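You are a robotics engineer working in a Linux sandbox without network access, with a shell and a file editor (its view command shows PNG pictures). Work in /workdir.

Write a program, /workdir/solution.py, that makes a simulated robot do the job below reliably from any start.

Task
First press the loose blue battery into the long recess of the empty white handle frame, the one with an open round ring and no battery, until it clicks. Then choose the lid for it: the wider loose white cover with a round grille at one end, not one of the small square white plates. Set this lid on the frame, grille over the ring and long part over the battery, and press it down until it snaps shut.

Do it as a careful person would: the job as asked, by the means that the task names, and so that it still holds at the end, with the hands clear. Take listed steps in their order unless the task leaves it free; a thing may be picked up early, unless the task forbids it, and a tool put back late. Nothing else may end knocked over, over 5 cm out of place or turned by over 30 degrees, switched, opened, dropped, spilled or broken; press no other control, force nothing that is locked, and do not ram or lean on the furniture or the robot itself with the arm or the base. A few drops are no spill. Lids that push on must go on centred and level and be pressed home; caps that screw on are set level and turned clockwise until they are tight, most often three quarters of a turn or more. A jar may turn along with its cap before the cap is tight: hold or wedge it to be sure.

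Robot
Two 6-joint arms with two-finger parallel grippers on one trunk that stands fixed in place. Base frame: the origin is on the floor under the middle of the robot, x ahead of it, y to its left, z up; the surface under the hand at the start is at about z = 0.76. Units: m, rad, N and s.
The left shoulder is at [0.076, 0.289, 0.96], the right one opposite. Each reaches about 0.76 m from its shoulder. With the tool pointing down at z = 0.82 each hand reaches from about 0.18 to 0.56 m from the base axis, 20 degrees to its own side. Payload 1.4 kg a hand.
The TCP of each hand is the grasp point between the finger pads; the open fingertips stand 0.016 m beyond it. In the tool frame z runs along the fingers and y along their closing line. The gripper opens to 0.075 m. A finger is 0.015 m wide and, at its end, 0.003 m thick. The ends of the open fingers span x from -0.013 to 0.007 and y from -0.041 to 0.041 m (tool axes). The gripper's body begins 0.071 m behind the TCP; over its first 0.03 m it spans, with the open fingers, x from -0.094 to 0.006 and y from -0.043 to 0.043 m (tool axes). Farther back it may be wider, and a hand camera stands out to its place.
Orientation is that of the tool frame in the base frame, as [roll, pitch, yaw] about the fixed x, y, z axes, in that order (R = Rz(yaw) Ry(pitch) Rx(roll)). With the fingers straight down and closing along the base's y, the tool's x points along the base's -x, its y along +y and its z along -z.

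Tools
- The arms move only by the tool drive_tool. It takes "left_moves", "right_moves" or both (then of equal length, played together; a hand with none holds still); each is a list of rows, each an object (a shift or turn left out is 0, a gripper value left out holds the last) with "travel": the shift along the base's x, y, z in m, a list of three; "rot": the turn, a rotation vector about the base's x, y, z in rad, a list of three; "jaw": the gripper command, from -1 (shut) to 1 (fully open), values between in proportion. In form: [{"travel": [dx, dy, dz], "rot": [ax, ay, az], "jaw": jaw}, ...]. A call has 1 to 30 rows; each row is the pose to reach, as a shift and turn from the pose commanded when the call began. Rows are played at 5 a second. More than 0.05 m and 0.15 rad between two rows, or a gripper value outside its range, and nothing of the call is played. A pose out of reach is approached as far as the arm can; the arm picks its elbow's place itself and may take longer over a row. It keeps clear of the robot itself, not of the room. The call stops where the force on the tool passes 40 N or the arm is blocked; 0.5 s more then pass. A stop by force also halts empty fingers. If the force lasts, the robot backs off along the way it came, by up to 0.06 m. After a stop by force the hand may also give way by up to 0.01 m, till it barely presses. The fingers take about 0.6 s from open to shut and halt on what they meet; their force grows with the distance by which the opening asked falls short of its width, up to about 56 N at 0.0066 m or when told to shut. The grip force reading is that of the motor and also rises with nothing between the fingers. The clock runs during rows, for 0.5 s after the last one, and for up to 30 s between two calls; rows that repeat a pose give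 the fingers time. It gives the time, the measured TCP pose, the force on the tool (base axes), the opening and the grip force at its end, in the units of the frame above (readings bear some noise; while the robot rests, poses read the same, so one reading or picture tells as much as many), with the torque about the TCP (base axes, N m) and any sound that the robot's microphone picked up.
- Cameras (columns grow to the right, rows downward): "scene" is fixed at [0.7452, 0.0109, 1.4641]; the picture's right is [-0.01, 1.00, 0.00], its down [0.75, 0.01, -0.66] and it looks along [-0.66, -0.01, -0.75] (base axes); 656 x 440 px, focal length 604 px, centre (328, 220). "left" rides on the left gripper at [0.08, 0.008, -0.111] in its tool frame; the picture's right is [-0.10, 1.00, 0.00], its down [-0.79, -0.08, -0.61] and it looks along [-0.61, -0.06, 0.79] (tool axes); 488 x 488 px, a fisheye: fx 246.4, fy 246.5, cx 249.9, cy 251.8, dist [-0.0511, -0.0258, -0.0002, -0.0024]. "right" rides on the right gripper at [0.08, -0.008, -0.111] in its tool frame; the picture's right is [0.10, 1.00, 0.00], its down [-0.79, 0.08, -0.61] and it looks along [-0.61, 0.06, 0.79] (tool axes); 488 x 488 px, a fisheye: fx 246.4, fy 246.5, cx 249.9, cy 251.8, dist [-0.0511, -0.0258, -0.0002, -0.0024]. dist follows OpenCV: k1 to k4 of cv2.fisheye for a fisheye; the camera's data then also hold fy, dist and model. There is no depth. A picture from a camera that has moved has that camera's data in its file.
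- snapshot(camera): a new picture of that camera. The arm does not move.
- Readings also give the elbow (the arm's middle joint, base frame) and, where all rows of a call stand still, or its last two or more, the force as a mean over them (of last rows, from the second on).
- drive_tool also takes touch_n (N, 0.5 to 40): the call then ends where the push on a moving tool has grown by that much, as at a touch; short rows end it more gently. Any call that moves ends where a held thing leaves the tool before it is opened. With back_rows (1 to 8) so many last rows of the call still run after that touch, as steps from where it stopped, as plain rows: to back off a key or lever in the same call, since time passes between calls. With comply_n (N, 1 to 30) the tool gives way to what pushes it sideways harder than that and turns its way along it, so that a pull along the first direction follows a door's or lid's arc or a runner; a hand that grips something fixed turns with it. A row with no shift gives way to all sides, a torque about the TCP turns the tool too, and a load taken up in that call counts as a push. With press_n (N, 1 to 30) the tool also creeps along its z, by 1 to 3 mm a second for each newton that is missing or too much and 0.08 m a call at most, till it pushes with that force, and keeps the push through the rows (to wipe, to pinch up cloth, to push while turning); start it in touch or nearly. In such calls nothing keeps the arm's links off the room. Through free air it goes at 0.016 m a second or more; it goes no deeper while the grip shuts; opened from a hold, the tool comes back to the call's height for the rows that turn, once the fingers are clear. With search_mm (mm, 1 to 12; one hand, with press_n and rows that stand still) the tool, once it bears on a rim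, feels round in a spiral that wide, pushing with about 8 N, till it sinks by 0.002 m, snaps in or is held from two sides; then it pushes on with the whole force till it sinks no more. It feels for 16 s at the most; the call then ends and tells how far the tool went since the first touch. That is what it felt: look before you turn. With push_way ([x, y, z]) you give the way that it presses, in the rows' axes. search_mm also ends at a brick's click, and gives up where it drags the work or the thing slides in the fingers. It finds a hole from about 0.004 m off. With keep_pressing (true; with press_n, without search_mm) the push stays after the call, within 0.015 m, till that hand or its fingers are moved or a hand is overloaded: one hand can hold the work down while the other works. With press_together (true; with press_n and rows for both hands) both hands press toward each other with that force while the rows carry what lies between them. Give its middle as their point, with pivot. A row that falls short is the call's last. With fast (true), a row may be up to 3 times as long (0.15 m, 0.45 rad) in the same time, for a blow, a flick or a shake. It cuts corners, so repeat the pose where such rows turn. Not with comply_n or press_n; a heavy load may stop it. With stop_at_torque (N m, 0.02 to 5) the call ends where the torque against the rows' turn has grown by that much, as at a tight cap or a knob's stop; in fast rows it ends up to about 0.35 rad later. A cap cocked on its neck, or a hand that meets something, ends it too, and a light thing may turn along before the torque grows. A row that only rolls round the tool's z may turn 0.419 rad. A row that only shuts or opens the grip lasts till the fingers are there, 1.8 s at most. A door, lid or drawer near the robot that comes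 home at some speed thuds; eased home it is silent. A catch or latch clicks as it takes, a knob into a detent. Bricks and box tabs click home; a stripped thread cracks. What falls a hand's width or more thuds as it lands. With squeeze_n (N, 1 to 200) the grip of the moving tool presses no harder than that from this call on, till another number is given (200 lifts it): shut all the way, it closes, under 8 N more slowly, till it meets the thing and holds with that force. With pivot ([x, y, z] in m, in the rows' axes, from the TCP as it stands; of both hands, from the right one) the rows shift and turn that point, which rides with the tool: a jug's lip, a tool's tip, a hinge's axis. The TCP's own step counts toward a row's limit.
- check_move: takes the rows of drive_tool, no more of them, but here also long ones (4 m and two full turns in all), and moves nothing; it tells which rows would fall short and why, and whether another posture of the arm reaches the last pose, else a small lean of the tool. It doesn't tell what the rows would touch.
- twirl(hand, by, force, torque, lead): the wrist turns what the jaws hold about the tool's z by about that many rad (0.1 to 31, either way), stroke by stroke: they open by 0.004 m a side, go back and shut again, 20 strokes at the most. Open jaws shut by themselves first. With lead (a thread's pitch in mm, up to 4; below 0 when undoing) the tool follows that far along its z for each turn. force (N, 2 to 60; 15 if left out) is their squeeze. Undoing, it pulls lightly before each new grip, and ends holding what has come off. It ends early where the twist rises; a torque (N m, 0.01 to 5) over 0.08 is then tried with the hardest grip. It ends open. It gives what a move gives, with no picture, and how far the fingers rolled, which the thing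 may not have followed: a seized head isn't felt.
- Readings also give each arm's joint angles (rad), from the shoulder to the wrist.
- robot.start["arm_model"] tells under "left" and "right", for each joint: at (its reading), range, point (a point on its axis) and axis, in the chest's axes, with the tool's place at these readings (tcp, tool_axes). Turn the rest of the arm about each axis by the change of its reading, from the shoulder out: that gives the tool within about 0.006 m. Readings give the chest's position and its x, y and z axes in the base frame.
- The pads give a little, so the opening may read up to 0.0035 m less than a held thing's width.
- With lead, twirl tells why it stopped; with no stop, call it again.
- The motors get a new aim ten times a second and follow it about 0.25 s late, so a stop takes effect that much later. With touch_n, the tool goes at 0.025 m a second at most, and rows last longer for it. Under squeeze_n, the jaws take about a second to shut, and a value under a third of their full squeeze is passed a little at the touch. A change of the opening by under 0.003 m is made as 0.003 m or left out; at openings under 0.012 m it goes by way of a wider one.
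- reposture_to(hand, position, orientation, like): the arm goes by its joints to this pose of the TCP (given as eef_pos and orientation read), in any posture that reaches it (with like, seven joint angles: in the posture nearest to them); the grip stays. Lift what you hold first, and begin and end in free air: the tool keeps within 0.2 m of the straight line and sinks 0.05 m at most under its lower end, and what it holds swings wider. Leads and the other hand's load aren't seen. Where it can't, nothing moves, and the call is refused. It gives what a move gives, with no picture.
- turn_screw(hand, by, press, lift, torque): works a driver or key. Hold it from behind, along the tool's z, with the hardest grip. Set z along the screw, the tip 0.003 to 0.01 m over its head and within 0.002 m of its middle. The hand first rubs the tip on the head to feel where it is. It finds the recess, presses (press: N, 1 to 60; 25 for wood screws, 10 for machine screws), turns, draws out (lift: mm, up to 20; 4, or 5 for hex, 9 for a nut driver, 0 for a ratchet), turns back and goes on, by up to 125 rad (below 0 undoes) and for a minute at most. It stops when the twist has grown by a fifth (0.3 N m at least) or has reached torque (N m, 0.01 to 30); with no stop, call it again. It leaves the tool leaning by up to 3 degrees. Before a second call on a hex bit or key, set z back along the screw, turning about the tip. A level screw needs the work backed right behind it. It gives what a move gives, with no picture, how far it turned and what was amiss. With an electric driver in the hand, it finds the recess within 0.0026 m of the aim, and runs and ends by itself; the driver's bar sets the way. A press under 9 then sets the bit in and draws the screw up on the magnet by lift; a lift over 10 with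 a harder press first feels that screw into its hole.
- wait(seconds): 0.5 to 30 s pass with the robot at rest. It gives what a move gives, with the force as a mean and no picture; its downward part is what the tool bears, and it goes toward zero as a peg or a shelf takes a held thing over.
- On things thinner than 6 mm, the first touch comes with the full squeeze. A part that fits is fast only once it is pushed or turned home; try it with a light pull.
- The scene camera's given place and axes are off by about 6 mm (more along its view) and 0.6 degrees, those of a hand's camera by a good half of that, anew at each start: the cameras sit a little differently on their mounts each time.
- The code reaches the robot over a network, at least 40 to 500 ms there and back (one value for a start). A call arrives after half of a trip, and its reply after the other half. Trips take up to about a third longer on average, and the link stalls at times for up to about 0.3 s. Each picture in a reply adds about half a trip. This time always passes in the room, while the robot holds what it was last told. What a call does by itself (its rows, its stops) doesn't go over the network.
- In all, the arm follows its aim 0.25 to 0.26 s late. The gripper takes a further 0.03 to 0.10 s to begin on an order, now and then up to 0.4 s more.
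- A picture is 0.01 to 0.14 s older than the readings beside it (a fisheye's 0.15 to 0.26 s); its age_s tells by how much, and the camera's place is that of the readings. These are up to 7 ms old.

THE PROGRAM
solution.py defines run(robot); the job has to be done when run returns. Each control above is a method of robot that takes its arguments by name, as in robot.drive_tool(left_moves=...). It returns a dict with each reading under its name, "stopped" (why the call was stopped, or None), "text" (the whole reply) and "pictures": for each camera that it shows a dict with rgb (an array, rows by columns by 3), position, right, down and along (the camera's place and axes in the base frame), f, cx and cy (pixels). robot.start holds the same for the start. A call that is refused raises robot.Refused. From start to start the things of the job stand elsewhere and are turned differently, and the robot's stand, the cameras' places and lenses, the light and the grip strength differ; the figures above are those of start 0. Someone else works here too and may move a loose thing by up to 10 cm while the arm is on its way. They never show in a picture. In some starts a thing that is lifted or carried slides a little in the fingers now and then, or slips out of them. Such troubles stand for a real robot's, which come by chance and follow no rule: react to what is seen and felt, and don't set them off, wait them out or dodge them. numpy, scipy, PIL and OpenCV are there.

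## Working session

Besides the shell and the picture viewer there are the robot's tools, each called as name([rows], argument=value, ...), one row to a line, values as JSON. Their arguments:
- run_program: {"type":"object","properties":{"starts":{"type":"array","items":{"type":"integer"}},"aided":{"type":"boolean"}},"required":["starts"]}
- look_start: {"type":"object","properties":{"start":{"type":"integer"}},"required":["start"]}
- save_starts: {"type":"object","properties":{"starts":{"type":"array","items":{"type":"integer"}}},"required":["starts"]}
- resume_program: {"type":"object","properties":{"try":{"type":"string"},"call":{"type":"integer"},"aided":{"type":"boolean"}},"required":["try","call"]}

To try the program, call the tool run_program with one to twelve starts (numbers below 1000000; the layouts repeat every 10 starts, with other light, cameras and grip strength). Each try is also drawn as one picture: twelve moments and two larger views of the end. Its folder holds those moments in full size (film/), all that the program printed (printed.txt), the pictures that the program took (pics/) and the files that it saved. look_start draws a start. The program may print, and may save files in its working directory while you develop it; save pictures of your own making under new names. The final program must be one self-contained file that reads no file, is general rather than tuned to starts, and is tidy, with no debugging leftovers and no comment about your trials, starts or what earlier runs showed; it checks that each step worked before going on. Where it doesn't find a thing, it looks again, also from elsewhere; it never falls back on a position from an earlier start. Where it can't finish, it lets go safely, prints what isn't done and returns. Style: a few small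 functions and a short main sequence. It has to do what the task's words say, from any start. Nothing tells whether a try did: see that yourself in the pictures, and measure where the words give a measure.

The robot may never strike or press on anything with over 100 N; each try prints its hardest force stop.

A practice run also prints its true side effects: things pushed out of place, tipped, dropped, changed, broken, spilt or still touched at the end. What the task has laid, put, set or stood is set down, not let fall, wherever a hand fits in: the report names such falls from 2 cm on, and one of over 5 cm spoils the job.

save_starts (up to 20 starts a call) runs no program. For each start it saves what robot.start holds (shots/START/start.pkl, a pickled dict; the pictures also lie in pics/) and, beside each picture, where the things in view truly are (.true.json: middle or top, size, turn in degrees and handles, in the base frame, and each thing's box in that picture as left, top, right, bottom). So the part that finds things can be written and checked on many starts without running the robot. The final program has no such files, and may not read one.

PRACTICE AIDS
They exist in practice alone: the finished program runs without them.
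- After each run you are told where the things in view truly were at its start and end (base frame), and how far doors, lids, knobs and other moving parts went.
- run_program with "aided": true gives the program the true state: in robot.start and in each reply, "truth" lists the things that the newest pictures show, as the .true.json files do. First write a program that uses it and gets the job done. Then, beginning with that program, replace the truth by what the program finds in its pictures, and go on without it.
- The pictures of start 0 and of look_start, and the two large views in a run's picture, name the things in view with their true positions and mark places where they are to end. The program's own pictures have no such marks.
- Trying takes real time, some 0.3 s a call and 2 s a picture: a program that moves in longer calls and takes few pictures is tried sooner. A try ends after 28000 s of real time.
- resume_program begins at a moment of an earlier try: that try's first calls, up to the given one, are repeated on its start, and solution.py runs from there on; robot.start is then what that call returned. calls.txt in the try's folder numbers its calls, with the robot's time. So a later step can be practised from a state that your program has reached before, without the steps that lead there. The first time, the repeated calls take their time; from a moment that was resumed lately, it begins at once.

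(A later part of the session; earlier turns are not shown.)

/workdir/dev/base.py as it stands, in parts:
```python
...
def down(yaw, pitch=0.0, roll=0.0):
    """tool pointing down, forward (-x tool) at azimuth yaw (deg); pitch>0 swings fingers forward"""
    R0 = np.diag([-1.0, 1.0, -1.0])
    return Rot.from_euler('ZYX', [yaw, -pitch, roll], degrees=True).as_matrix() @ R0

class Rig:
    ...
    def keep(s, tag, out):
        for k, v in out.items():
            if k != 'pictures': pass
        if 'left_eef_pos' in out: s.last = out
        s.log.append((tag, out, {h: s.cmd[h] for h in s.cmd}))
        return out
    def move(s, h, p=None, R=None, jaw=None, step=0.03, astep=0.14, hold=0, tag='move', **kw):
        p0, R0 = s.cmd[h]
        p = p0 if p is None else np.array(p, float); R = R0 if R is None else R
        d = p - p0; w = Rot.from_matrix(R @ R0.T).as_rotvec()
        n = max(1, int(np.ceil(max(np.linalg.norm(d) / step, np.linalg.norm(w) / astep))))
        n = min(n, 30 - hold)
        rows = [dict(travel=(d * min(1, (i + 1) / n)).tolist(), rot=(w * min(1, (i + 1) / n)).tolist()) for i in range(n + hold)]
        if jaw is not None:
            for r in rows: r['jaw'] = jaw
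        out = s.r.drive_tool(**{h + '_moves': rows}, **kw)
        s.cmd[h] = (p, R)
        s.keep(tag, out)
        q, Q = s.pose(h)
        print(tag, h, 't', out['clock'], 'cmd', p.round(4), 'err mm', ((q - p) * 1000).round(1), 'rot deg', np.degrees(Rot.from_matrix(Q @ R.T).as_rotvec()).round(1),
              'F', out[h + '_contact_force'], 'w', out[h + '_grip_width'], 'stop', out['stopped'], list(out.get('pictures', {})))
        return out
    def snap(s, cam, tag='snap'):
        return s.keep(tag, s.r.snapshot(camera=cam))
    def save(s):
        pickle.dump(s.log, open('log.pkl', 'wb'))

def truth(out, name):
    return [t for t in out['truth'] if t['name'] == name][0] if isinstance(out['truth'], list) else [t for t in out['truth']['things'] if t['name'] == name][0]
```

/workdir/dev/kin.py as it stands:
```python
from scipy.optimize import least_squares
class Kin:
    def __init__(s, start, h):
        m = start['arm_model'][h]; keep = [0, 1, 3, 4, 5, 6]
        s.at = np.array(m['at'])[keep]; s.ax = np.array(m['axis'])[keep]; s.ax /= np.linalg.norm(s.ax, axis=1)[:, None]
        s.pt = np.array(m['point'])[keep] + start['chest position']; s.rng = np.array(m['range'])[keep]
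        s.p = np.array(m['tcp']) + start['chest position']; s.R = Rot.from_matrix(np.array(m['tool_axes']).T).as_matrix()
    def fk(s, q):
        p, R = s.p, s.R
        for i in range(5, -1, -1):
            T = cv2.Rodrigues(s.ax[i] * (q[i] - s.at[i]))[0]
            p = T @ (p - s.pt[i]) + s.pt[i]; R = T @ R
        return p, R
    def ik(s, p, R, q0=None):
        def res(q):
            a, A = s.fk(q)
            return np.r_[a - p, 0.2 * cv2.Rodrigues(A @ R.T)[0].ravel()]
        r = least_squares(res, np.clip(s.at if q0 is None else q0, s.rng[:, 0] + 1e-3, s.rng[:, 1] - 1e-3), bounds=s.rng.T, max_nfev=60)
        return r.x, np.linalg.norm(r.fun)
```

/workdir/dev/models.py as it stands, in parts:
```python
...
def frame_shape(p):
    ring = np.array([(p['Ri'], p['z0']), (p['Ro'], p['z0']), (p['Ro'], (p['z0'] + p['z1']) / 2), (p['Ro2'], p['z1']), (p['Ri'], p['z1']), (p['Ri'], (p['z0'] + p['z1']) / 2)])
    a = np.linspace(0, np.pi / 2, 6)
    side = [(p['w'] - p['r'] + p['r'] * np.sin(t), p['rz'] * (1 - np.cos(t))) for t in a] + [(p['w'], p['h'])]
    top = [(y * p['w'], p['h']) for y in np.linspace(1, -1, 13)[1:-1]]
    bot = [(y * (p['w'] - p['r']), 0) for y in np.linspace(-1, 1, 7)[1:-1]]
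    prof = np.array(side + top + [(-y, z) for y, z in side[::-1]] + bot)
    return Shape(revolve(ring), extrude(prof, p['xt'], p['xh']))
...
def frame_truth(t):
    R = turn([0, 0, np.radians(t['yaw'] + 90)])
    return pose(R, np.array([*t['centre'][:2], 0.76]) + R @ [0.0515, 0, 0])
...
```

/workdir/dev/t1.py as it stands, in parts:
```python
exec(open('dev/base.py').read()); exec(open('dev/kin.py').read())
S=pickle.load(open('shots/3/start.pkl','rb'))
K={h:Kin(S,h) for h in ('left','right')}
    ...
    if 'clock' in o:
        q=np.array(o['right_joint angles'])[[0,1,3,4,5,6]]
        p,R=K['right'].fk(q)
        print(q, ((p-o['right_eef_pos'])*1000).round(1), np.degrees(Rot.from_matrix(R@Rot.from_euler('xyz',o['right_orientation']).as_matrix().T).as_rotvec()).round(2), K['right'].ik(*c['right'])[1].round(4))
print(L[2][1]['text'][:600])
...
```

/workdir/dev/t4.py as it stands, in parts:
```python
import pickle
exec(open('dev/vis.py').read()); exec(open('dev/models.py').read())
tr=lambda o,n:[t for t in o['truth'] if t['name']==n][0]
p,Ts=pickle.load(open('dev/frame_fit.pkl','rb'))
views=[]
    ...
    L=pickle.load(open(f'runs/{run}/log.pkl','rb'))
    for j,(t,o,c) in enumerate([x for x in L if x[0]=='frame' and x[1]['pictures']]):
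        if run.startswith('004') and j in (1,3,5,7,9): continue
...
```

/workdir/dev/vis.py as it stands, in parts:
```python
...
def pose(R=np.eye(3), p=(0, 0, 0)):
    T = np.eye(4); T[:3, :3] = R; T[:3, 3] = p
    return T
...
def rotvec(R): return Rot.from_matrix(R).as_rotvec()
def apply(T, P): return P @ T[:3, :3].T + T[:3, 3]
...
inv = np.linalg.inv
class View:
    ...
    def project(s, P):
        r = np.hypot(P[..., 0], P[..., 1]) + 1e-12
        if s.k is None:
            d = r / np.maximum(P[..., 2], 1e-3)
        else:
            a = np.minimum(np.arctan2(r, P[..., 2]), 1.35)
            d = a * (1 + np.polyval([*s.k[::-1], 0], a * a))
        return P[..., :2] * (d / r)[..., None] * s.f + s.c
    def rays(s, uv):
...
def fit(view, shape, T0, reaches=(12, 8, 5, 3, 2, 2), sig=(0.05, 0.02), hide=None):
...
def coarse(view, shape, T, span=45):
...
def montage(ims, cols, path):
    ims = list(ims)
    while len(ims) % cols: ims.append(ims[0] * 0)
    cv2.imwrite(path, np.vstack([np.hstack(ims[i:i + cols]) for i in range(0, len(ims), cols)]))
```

View /workdir/pics/m0.png

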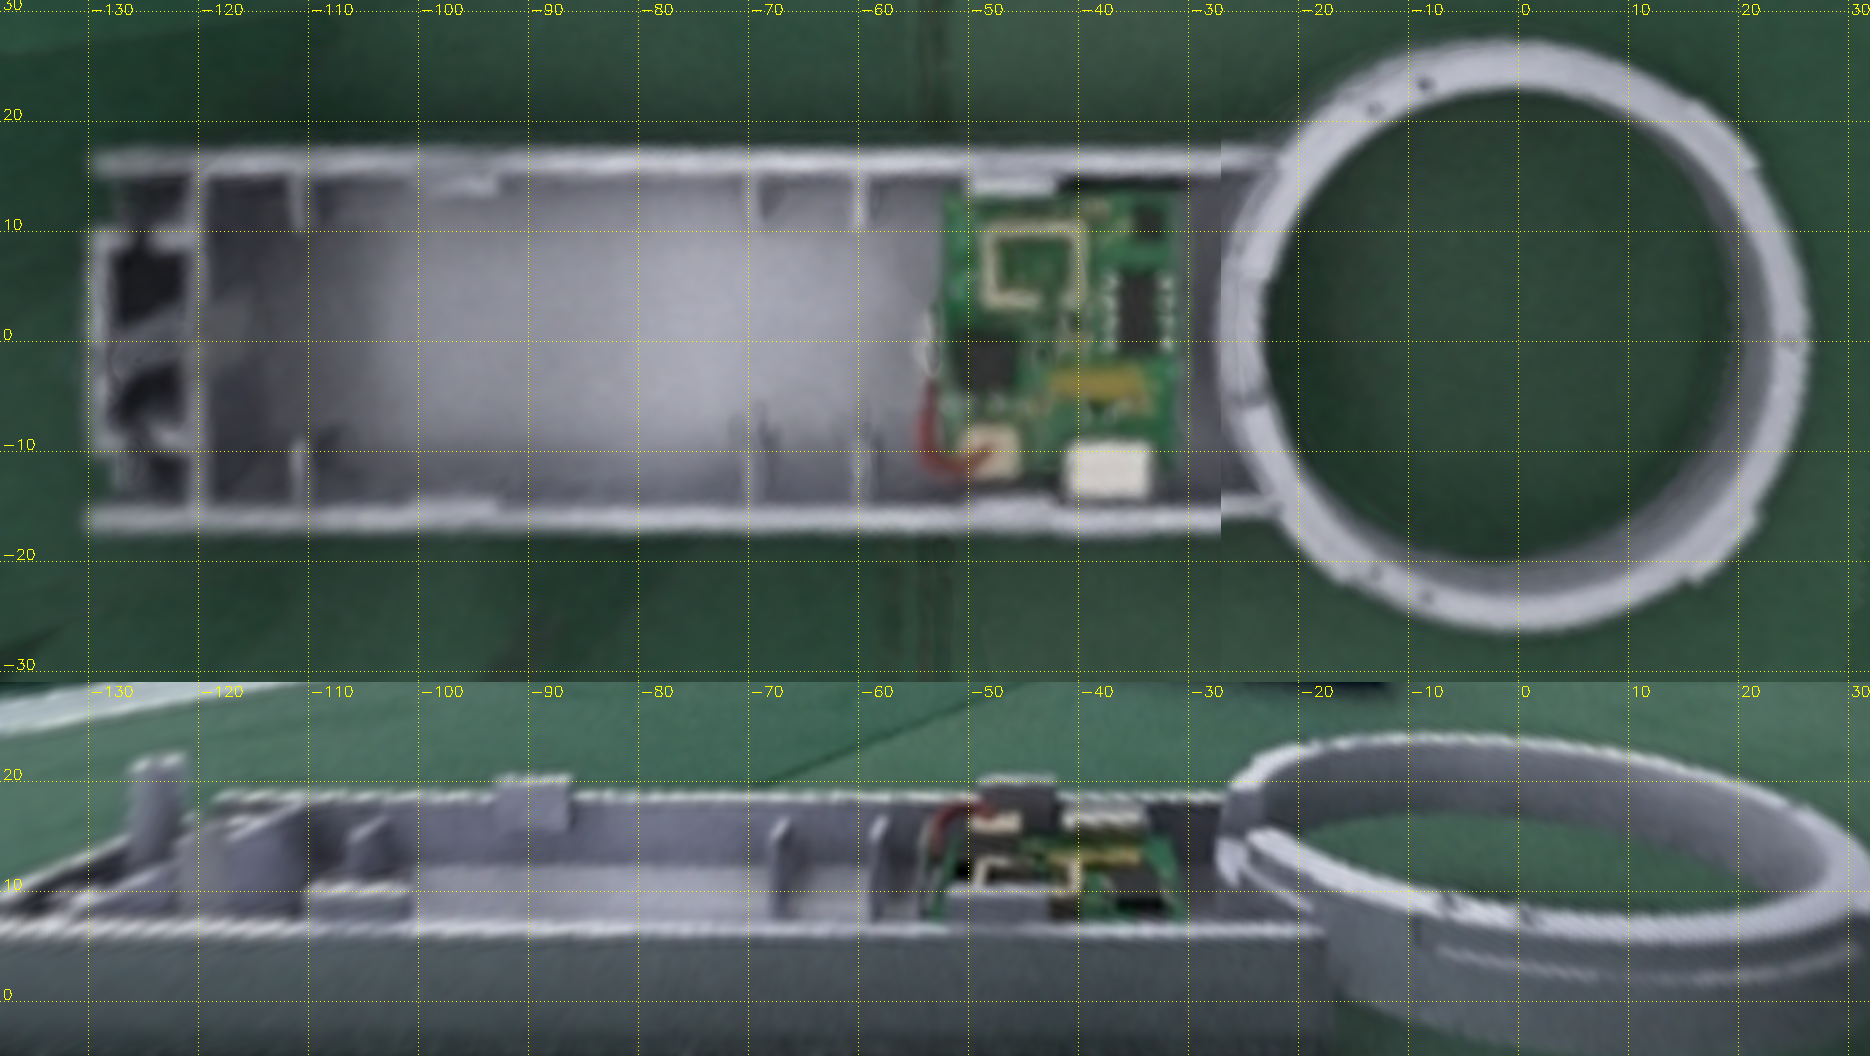

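View /workdir/pics/m1.png

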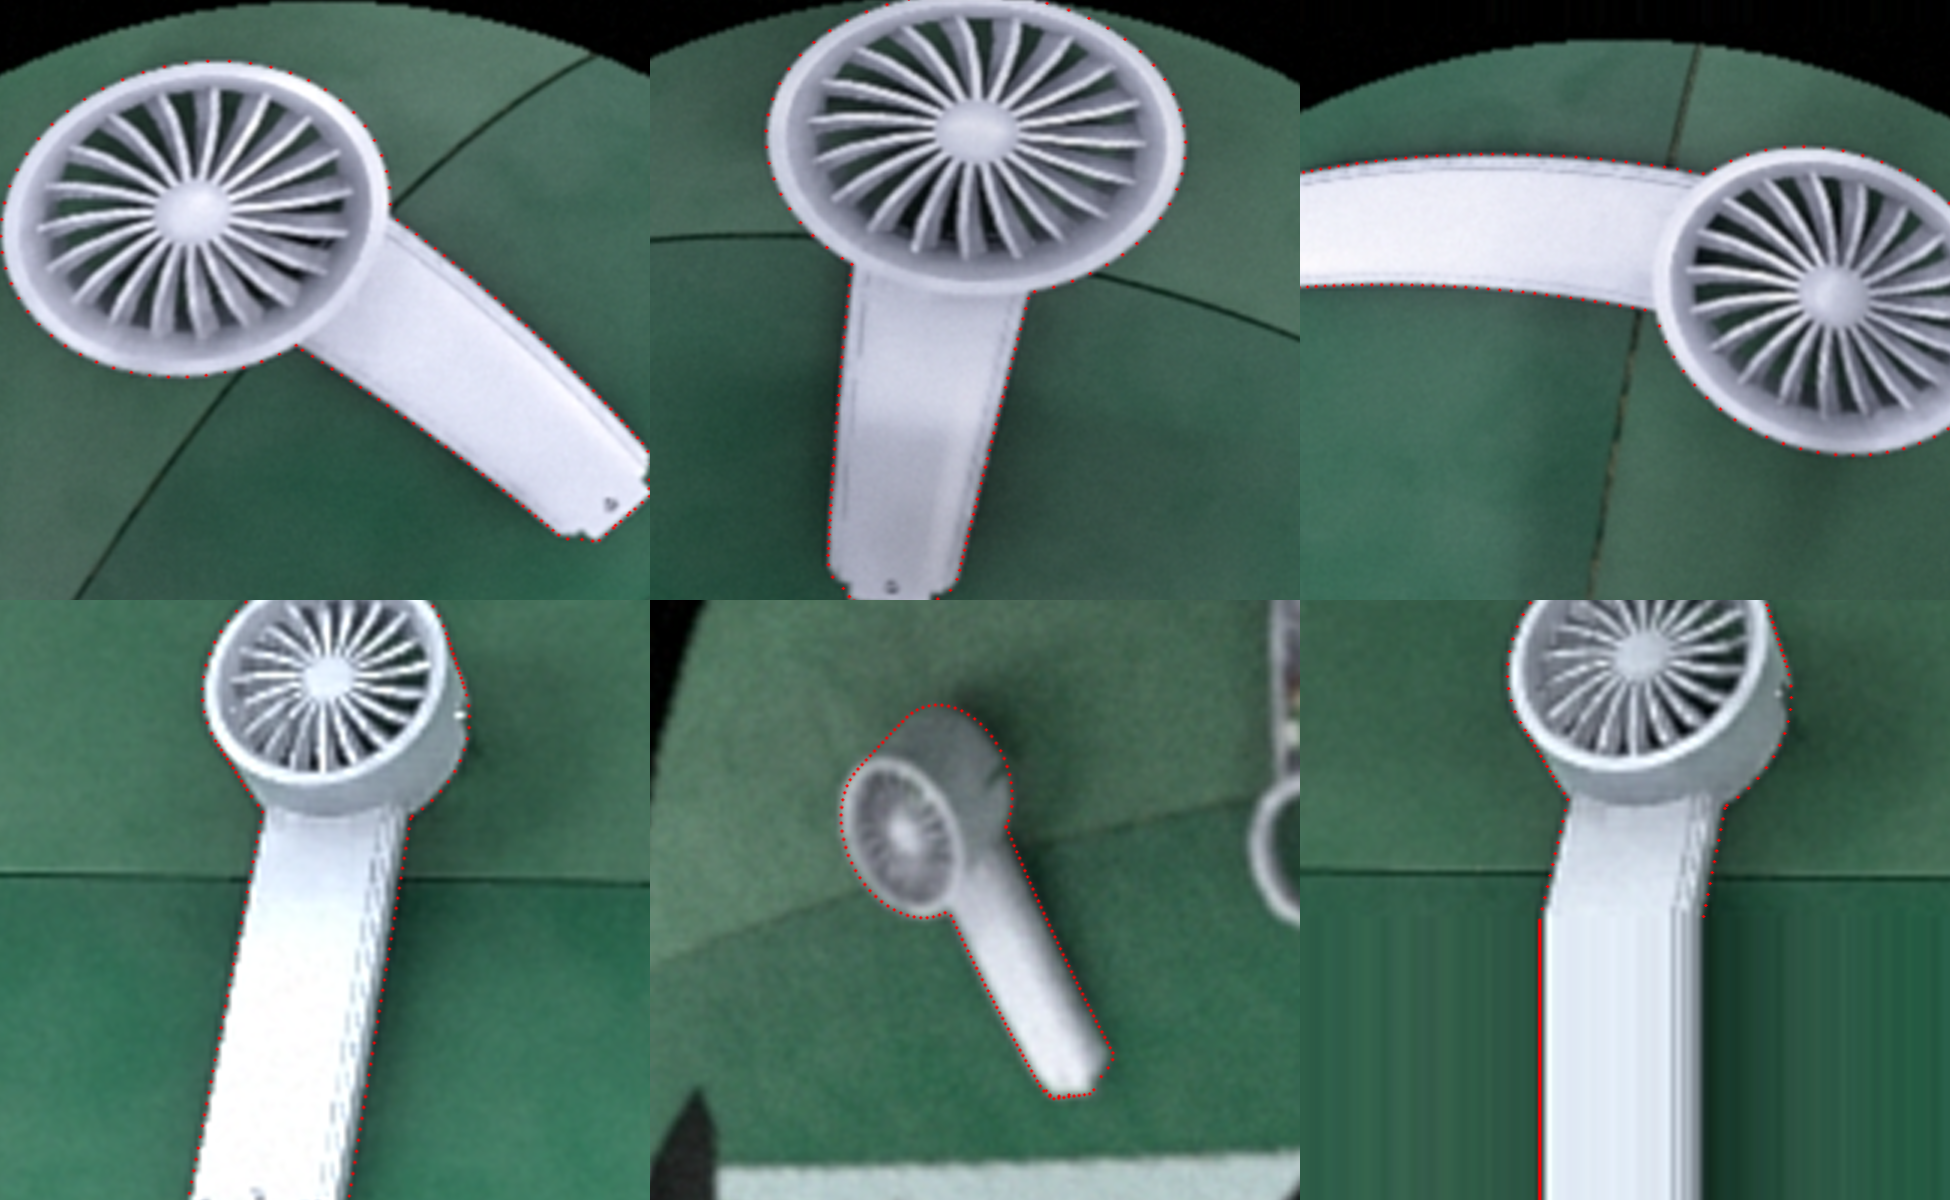

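```bash
cd /workdir; cat > dev/e3.py <<'EOF'
def run(robot):
    g = Rig(robot)
    f = np.array(truth(robot.start, 'handle frame')['centre'])
    g.move('left', [0.25, 0.36, 0.97])
    g.move('right', [f[0] - 0.01, f[1] + 0.03, 0.86], down(90))
    g.move('right', [f[0] - 0.01, f[1] + 0.03, 0.83], down(90), hold=2, tag='s'); g.snap('right', 's')
    g.keep('s', robot.wait(seconds=1.5)); g.snap('right', 's')
    def rel(d, w=(0, 0, 0)):
        p, R = g.cmd['right']
        g.move('right', p + np.array(d) / 1000, Rot.from_rotvec(np.radians(w)).as_matrix() @ R, hold=2, tag='s'); g.snap('right', 's')
    for ax in (2, 0, 1):
        for s in [-2] * 3 + [2] * 8 + [-2] * 8 + [6]:
            rel(np.eye(3)[ax] * s * (-1.5 if ax == 2 else 1))
    for ax in (2, 0, 1):
        for s in [-0.5] * 2 + [0.5] * 5 + [-0.5] * 3:
            rel([0, 0, 0], np.eye(3)[ax] * s)
    g.save()
EOF
cat dev/base.py dev/e3.py > solution.py; sed -i 's/^        print(tag, h/        0 and print(tag, h/' solution.py
```

```text
(no output)
```

run_program(starts=[3], aided=true)

```text
start 3: the program ran to its end; ended at 153 s after 186 calls; force stops 0; side effects: none; picture: runs/005_start3/film.png
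truly, at the start (base frame, m): handle frame middle [0.369, 0.003, 0.771], turned 90.0 degrees; battery cell middle [0.335, 0.17, 0.769], turned 90.0 degrees; rear shell middle [0.387, -0.2, 0.779], turned 90.0 degrees; screw tray middle [0.619, 0.028, 0.773], turned 94.0 degrees; screw tray middle [0.638, 0.115, 0.773], turned 96.0 degrees; vane wheel middle [0.438, 0.47, 0.783], turned to 0.0 degrees (shut 0.0, open 360.0); fan rotor middle [0.588, -0.422, 0.793], turned to 0.0 degrees (shut 0.0, open 360.0)
truly, at the end (base frame, m): handle frame middle [0.369, 0.003, 0.771], turned 90.0 degrees; battery cell middle [0.335, 0.17, 0.769], turned 90.0 degrees; rear shell middle [0.387, -0.2, 0.779], turned 90.0 degrees; small screw middle [0.612, -0.004, 0.78], turned 133.0 degrees; screw tray middle [0.619, 0.028, 0.773], turned 94.0 degrees; small screw middle [0.627, -0.003, 0.78], turned 162.0 degrees; small screw middle [0.631, 0.008, 0.78], turned 152.0 degrees; small screw middle [0.632, -0.003, 0.78], turned 148.0 degrees; small screw middle [0.637, 0.003, 0.78], turned 173.0 degrees; small screw middle [0.642, -0.002, 0.78], turned 115.0 degrees; small screw middle [0.647, -0.002, 0.78], turned 165.0 degrees; screw tray middle [0.638, 0.115, 0.773], turned 96.0 degrees; vane wheel middle [0.438, 0.47, 0.783], turned to 0.0 degrees (shut 0.0, open 360.0); air speed tester middle [0.497, 0.508, 0.778], turned 90.0 degrees; cell charger plug middle [0.438, 0.66, 0.83], turned 90.0 degrees; driver bit middle [0.623, 0.315, 0.778], turned to 0.0 degrees (shut 0.0, open 360.0)
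truly, parts that move: vane wheel turns from 0 (shut) to 360 (open) degrees: 0 at the start, 0 to 0 on the way, 0 at the end; fan rotor turns from 0 (shut) to 360 (open) degrees: 0 at the start, 0 to 0 on the way, 0 at the end; driver bit turns from 0 (shut) to 360 (open) degrees: 0 at the start, 0 to 0 on the way, 0 at the end
```

```bash
cd /workdir; cat > dev/t6.py <<'EOF'
import pickle
exec(open('dev/vis.py').read()); exec(open('dev/models.py').read()); exec(open('dev/kin.py').read())
tr=lambda o,n:[t for t in o['truth'] if t['name']==n][0]
p,_=pickle.load(open('dev/frame_fit.pkl','rb')); sh=frame_shape(p)
L=pickle.load(open('runs/005_start3/log.pkl','rb')); K=Kin(pickle.load(open('shots/3/start.pkl','rb')),'right')
F=frame_truth(tr(L[0][1],'handle frame')); rows=[]; T=None
for t,o,c in L:
    if t!='s': continue
    if not o.get('pictures'): last=o; continue
    v=View(o['pictures']['right'])
    if T is None: T=coarse(v,sh,inv(v.T)@F)
    T,info=fit(v,sh,T,(12,8,5,3,2,2))
    Rd=pose(Rot.from_euler('xyz',last['right_orientation']).as_matrix(),last['right_eef_pos'])
    if not rows: X=inv(v.T)@Rd
    Tr=F@inv(T)@X; Cm=pose(c['right'][1],c['right'][0])
    q=[K.ik(A[:3,3],A[:3,:3],np.array(last['right_joint angles'])[[0,1,3,4,5,6]])[0] for A in (Cm,Rd,Tr)]
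    rows.append(np.r_[np.concatenate([np.r_[A[:3,3]*1000,np.degrees(rotvec(A[:3,:3]@L[2][2]['right'][1].T))] for A in (Cm,Rd,Tr)]),np.degrees(np.concatenate(q)),last['right_contact_force']])
A=np.array(rows); np.save('dev/a.npy',A)
import importlib
try:
    import matplotlib; matplotlib.use('Agg'); import matplotlib.pyplot as plt
    fig,ax=plt.subplots(6,2,figsize=(17,14))
    for j in range(2):
      for i in range(6):
        for k,n in enumerate(('cmd','read','true')):
            y=A[:,j*18+k*6+i]; ax[i,j].plot(y-(np.median(y-A[:,j*18+6+i]) if k==2 else 0),'.-',label=n)
        ax[i,j].grid(); ax[i,j].set_ylabel(['x y z rx ry rz','q1 q2 q3 q4 q5 q6'][j].split()[i])
    ax[0,0].legend(); plt.tight_layout(); plt.savefig('pics/m0.png')
except ImportError: print('no mpl')
print(np.median(A[:,12:18]-A[:,6:12],0),np.median(A[:,30:36]-A[:,24:30],0))
EOF
python3 dev/t6.py
```

```text
no mpl
[  6.0434564  -12.8796035    1.54981754  -2.80579877   0.81416456
   1.18883322] [-1.03833845  1.36093969 -2.31992703  3.63390938  1.18389195 -2.20113805]
```

```bash
cd /workdir; cat > dev/plot.py <<'EOF'
import numpy as np, cv2
def plot(series,label,w=850,h=230):
    im=np.full((h,w,3),255,np.uint8); lo=min(np.nanmin(s) for s in series); hi=max(np.nanmax(s) for s in series)+1e-9
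    Y=lambda y:int(h-10-(y-lo)/(hi-lo)*(h-20))
    st=10**np.floor(np.log10((hi-lo)/2.5)); st*=1 if (hi-lo)/st<10 else 2
    for g in np.arange(np.ceil(lo/st)*st,hi,st):
        im[Y(g),40:]=220; cv2.putText(im,'%g'%round(g,3),(0,Y(g)+4),0,0.4,(0,0,0))
    for s,c in zip(series,[(200,0,0),(0,140,255),(0,150,0),(0,0,200)]):
        pts=[(int(45+i*(w-50)/len(s)),Y(y)) for i,y in enumerate(s)]
        cv2.polylines(im,[np.array(pts)],False,c,1,cv2.LINE_AA)
        for p in pts: cv2.circle(im,p,2,c,-1)
    cv2.putText(im,label,(w-90,20),0,0.6,(0,0,0)); im[-1]=0
    return im
EOF
python3 -c "
exec(open('dev/plot.py').read())
A=np.load('dev/a.npy')
cols=[]
for j in range(2):
  cols.append(np.vstack([plot([A[:,j*18+k*6+i]-(np.median(A[:,j*18+k*6+i]-A[:,j*18+6+i]) if k==2 else 0) for k in range(3)],['x y z rx ry rz','q1 q2 q3 q4 q5 q6'][j].split()[i]) for i in range(6)]))
cv2.imwrite('pics/m0.png',np.hstack(cols))
"
```

```text
(no output)
```

View /workdir/pics/m0.png

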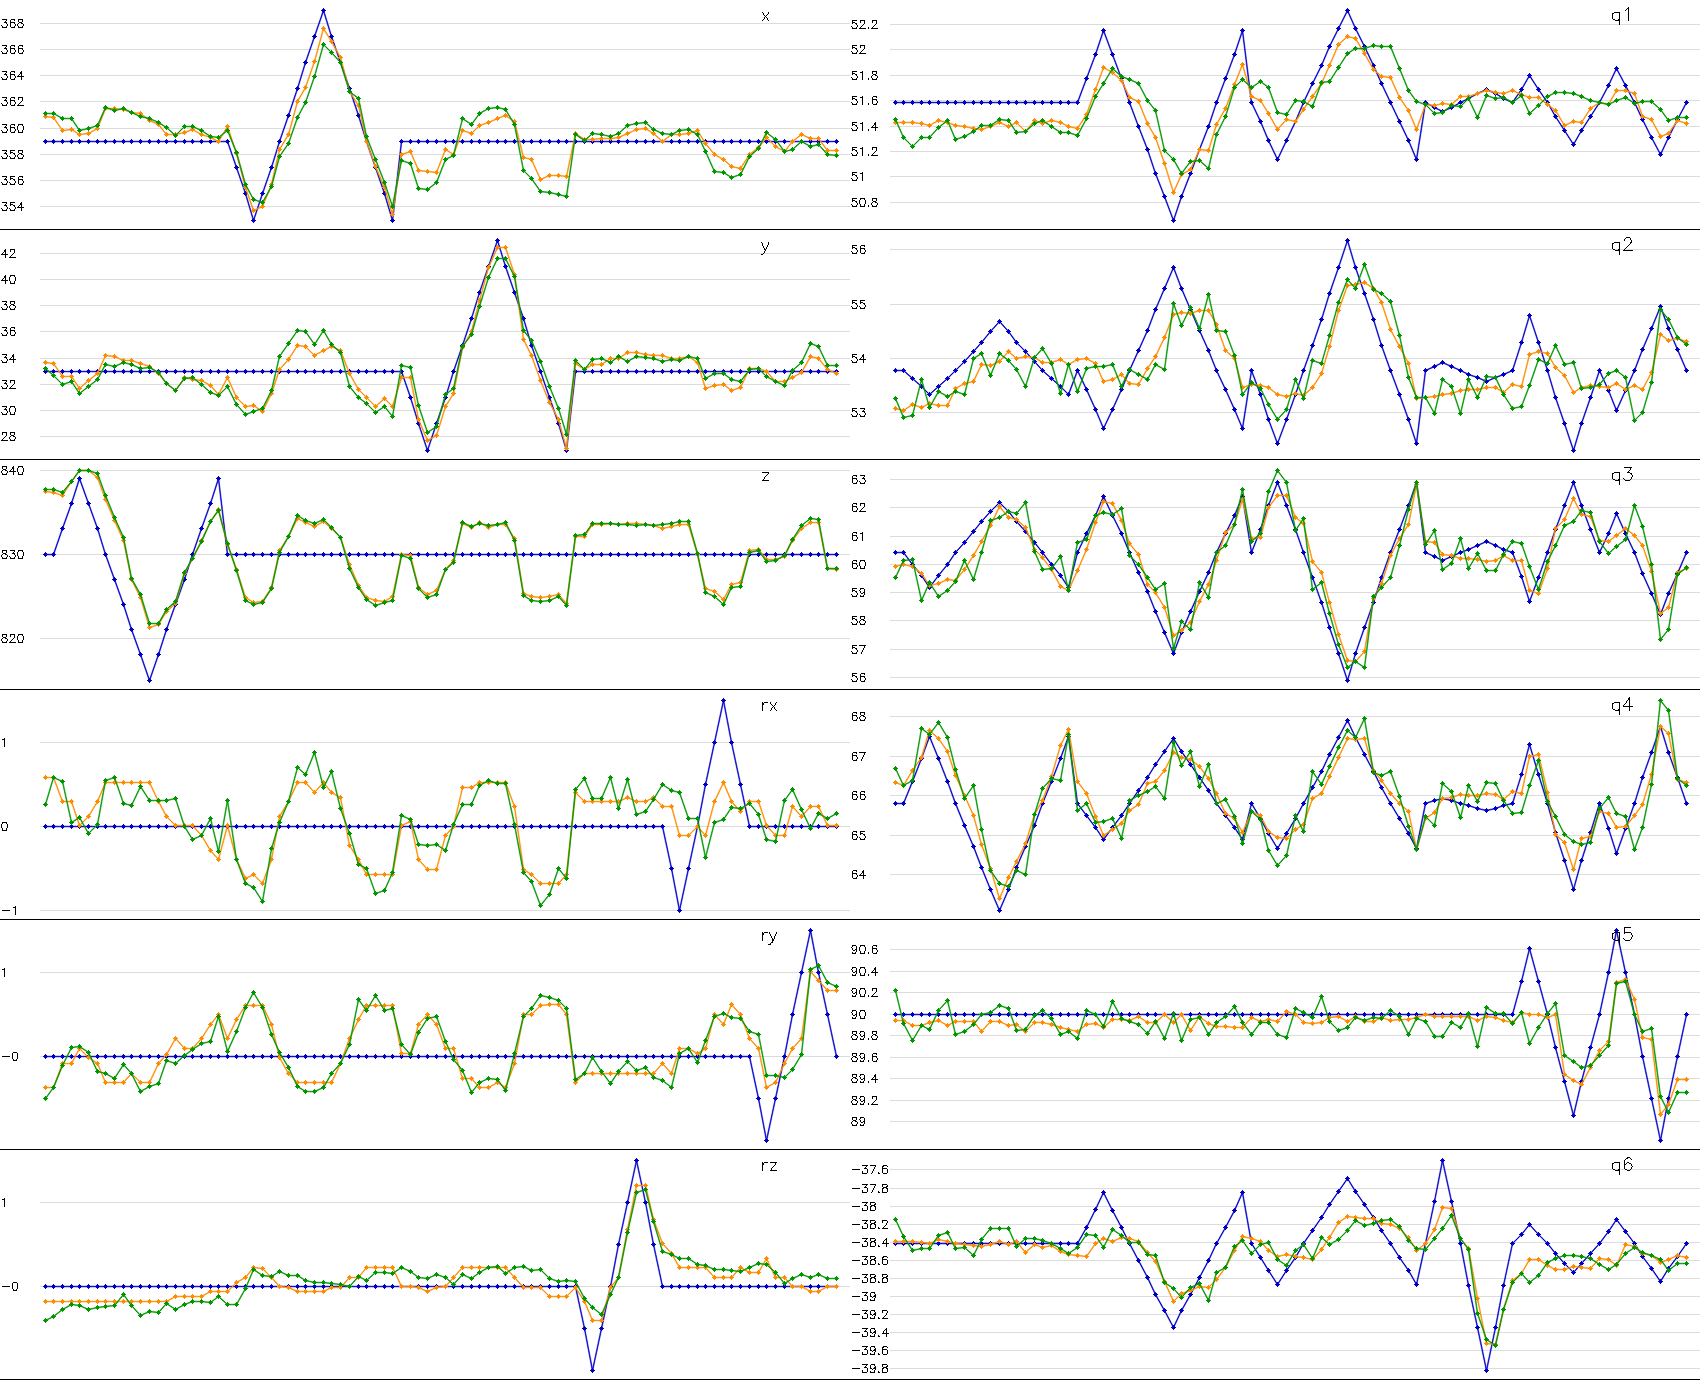

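```bash
cd /workdir; cat > dev/t7.py <<'EOF'
import pickle
exec(open('dev/vis.py').read()); exec(open('dev/models.py').read()); exec(open('dev/kin.py').read())
def tips(v,X,half=0.039):
    out=[]
    for sg in (-1,1):
        u0,v0=np.round(v.project(apply(inv(X),np.array([0.003,sg*half,0.016])))).astype(int)
        roi=cv2.resize(cv2.GaussianBlur(v.rgb,(0,0),0.6)[v0-22:v0+26,u0-22:u0+22],None,fx=4,fy=4,interpolation=cv2.INTER_LINEAR)
        g=roi[...,1]; thr=(np.percentile(g,4)+np.median(g))/2
        m=cv2.morphologyEx((g<thr).astype(np.uint8),cv2.MORPH_OPEN,cv2.getStructuringElement(cv2.MORPH_ELLIPSE,(11,11)))
        n,lab,st,_=cv2.connectedComponentsWithStats(m)
        k=1+st[1:,4].argmax(); yy,xx=np.nonzero(lab==k); top=yy<yy.min()+12
        out.append(np.array([u0-22+(xx[top].mean()-1.5)/4, v0-22+(yy.min()-1.5)/4]))
    return np.array(out)
res={'left':[],'right':[]}; ims=[]
for i in range(20):
    S=pickle.load(open(f'shots/{i}/start.pkl','rb'))
    for h in ('left','right'):
        v=View(S['pictures'][h]); Rd=pose(Rot.from_euler('xyz',S[h+'_orientation']).as_matrix(),S[h+'_eef_pos']); X=inv(Rd)@v.T
        uv=tips(v,X); r=v.rays(uv)@X[:3,:3].T
        # ranges so that the tips differ by y only
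        A=np.c_[r[1],-r[0]]; d=np.linalg.lstsq(A,[0,0.078,0],rcond=None)[0]
        P=X[:3,3]+r*d[::-1,None]; res[h].append(np.r_[P.mean(0),P[1]-P[0]]*1000)
        if i<5:
            im=cv2.resize(v.rgb[195:275,150:350,::-1].astype(np.uint8),None,fx=4,fy=4,interpolation=cv2.INTER_CUBIC)
            for p in uv: cv2.circle(im,tuple(np.round((p-[150,195]+.5)*4).astype(int)),2,(0,0,255),-1)
            ims.append(im)
for h in res: a=np.array(res[h]); print(h,a.mean(0).round(2),a.std(0).round(2)); print(a[:6].round(1))
print(X.round(4))
montage(ims[:6],2,'pics/m0.png')
# stiffness
A=np.load('dev/a.npy'); K=Kin(pickle.load(open('shots/3/start.pkl','rb')),'right')
L=[o for t,o,c in pickle.load(open('runs/005_start3/log.pkl','rb')) if t=='s' and not o.get('pictures')]
tau=[]
for a,o in zip(A,L):
    q=np.radians(a[24:30]); p,R=K.fk(q); J=np.array([np.r_[K.fk(q+1e-5*d)[0]-p,rotvec(K.fk(q+1e-5*d)[1]@R.T)]/1e-5 for d in np.eye(6)]).T
    tau.append(J.T@np.r_[o['right_contact_force'],o['right_wrist_torque']])
tau=np.array(tau); lag=np.radians(A[:,18:24]-A[:,24:30])
for j in range(6): print(j,np.polyfit(lag[:,j],tau[:,j],1).round(2),np.corrcoef(lag[:,j],tau[:,j])[0,1].round(2))
EOF
python3 dev/t7.py
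```

```text
left [ 6.3  -0.33 14.44  0.15 78.    0.09] [2.83 1.84 3.16 0.29 0.   0.18]
[[ 7.9  1.9 14.8  0.1 78.   0. ]
 [ 6.6 -1.4 12.7 -0.1 78.  -0.1]
 [ 2.2  1.1 21.  -0.  78.  -0. ]
 [ 8.2  0.3 12.  -0.1 78.  -0. ]
 [ 6.1 -0.6 14.6  0.3 78.   0.2]
 [ 5.3  4.  15.9  0.4 78.   0.2]]
right [ 7.66 -0.76 13.14 -0.41 77.97 -0.22] [4.   2.08 3.59 1.25 0.11 0.66]
[[13.6  2.7  9.5 -0.2 78.  -0.1]
 [ 5.  -0.1 17.5 -0.5 78.  -0.3]
 [ 5.6 -1.5 16.  -0.1 78.  -0. ]
 [ 7.6 -0.2 15.9 -0.4 78.  -0.2]
 [ 6.9 -2.4  5.4  0.3 78.   0.2]
 [ 6.   2.  16.7 -0.1 78.  -0.1]]
[[ 9.700e-02 -7.865e-01 -6.100e-01  8.010e-02]
 [ 9.953e-01  7.670e-02  5.940e-02 -7.600e-03]
 [ 1.000e-04 -6.129e-01  7.902e-01 -1.110e-01]
 [ 0.000e+00  0.000e+00  0.000e+00  1.000e+00]]
0 [-43.94  -0.06] -0.39
1 [31.51  0.04] 0.5
2 [-84.04   0.29] -0.56
3 [80.13  0.35] 0.46
4 [1.79 0.02] 0.05
5 [-8.53  0.03] -0.27
```

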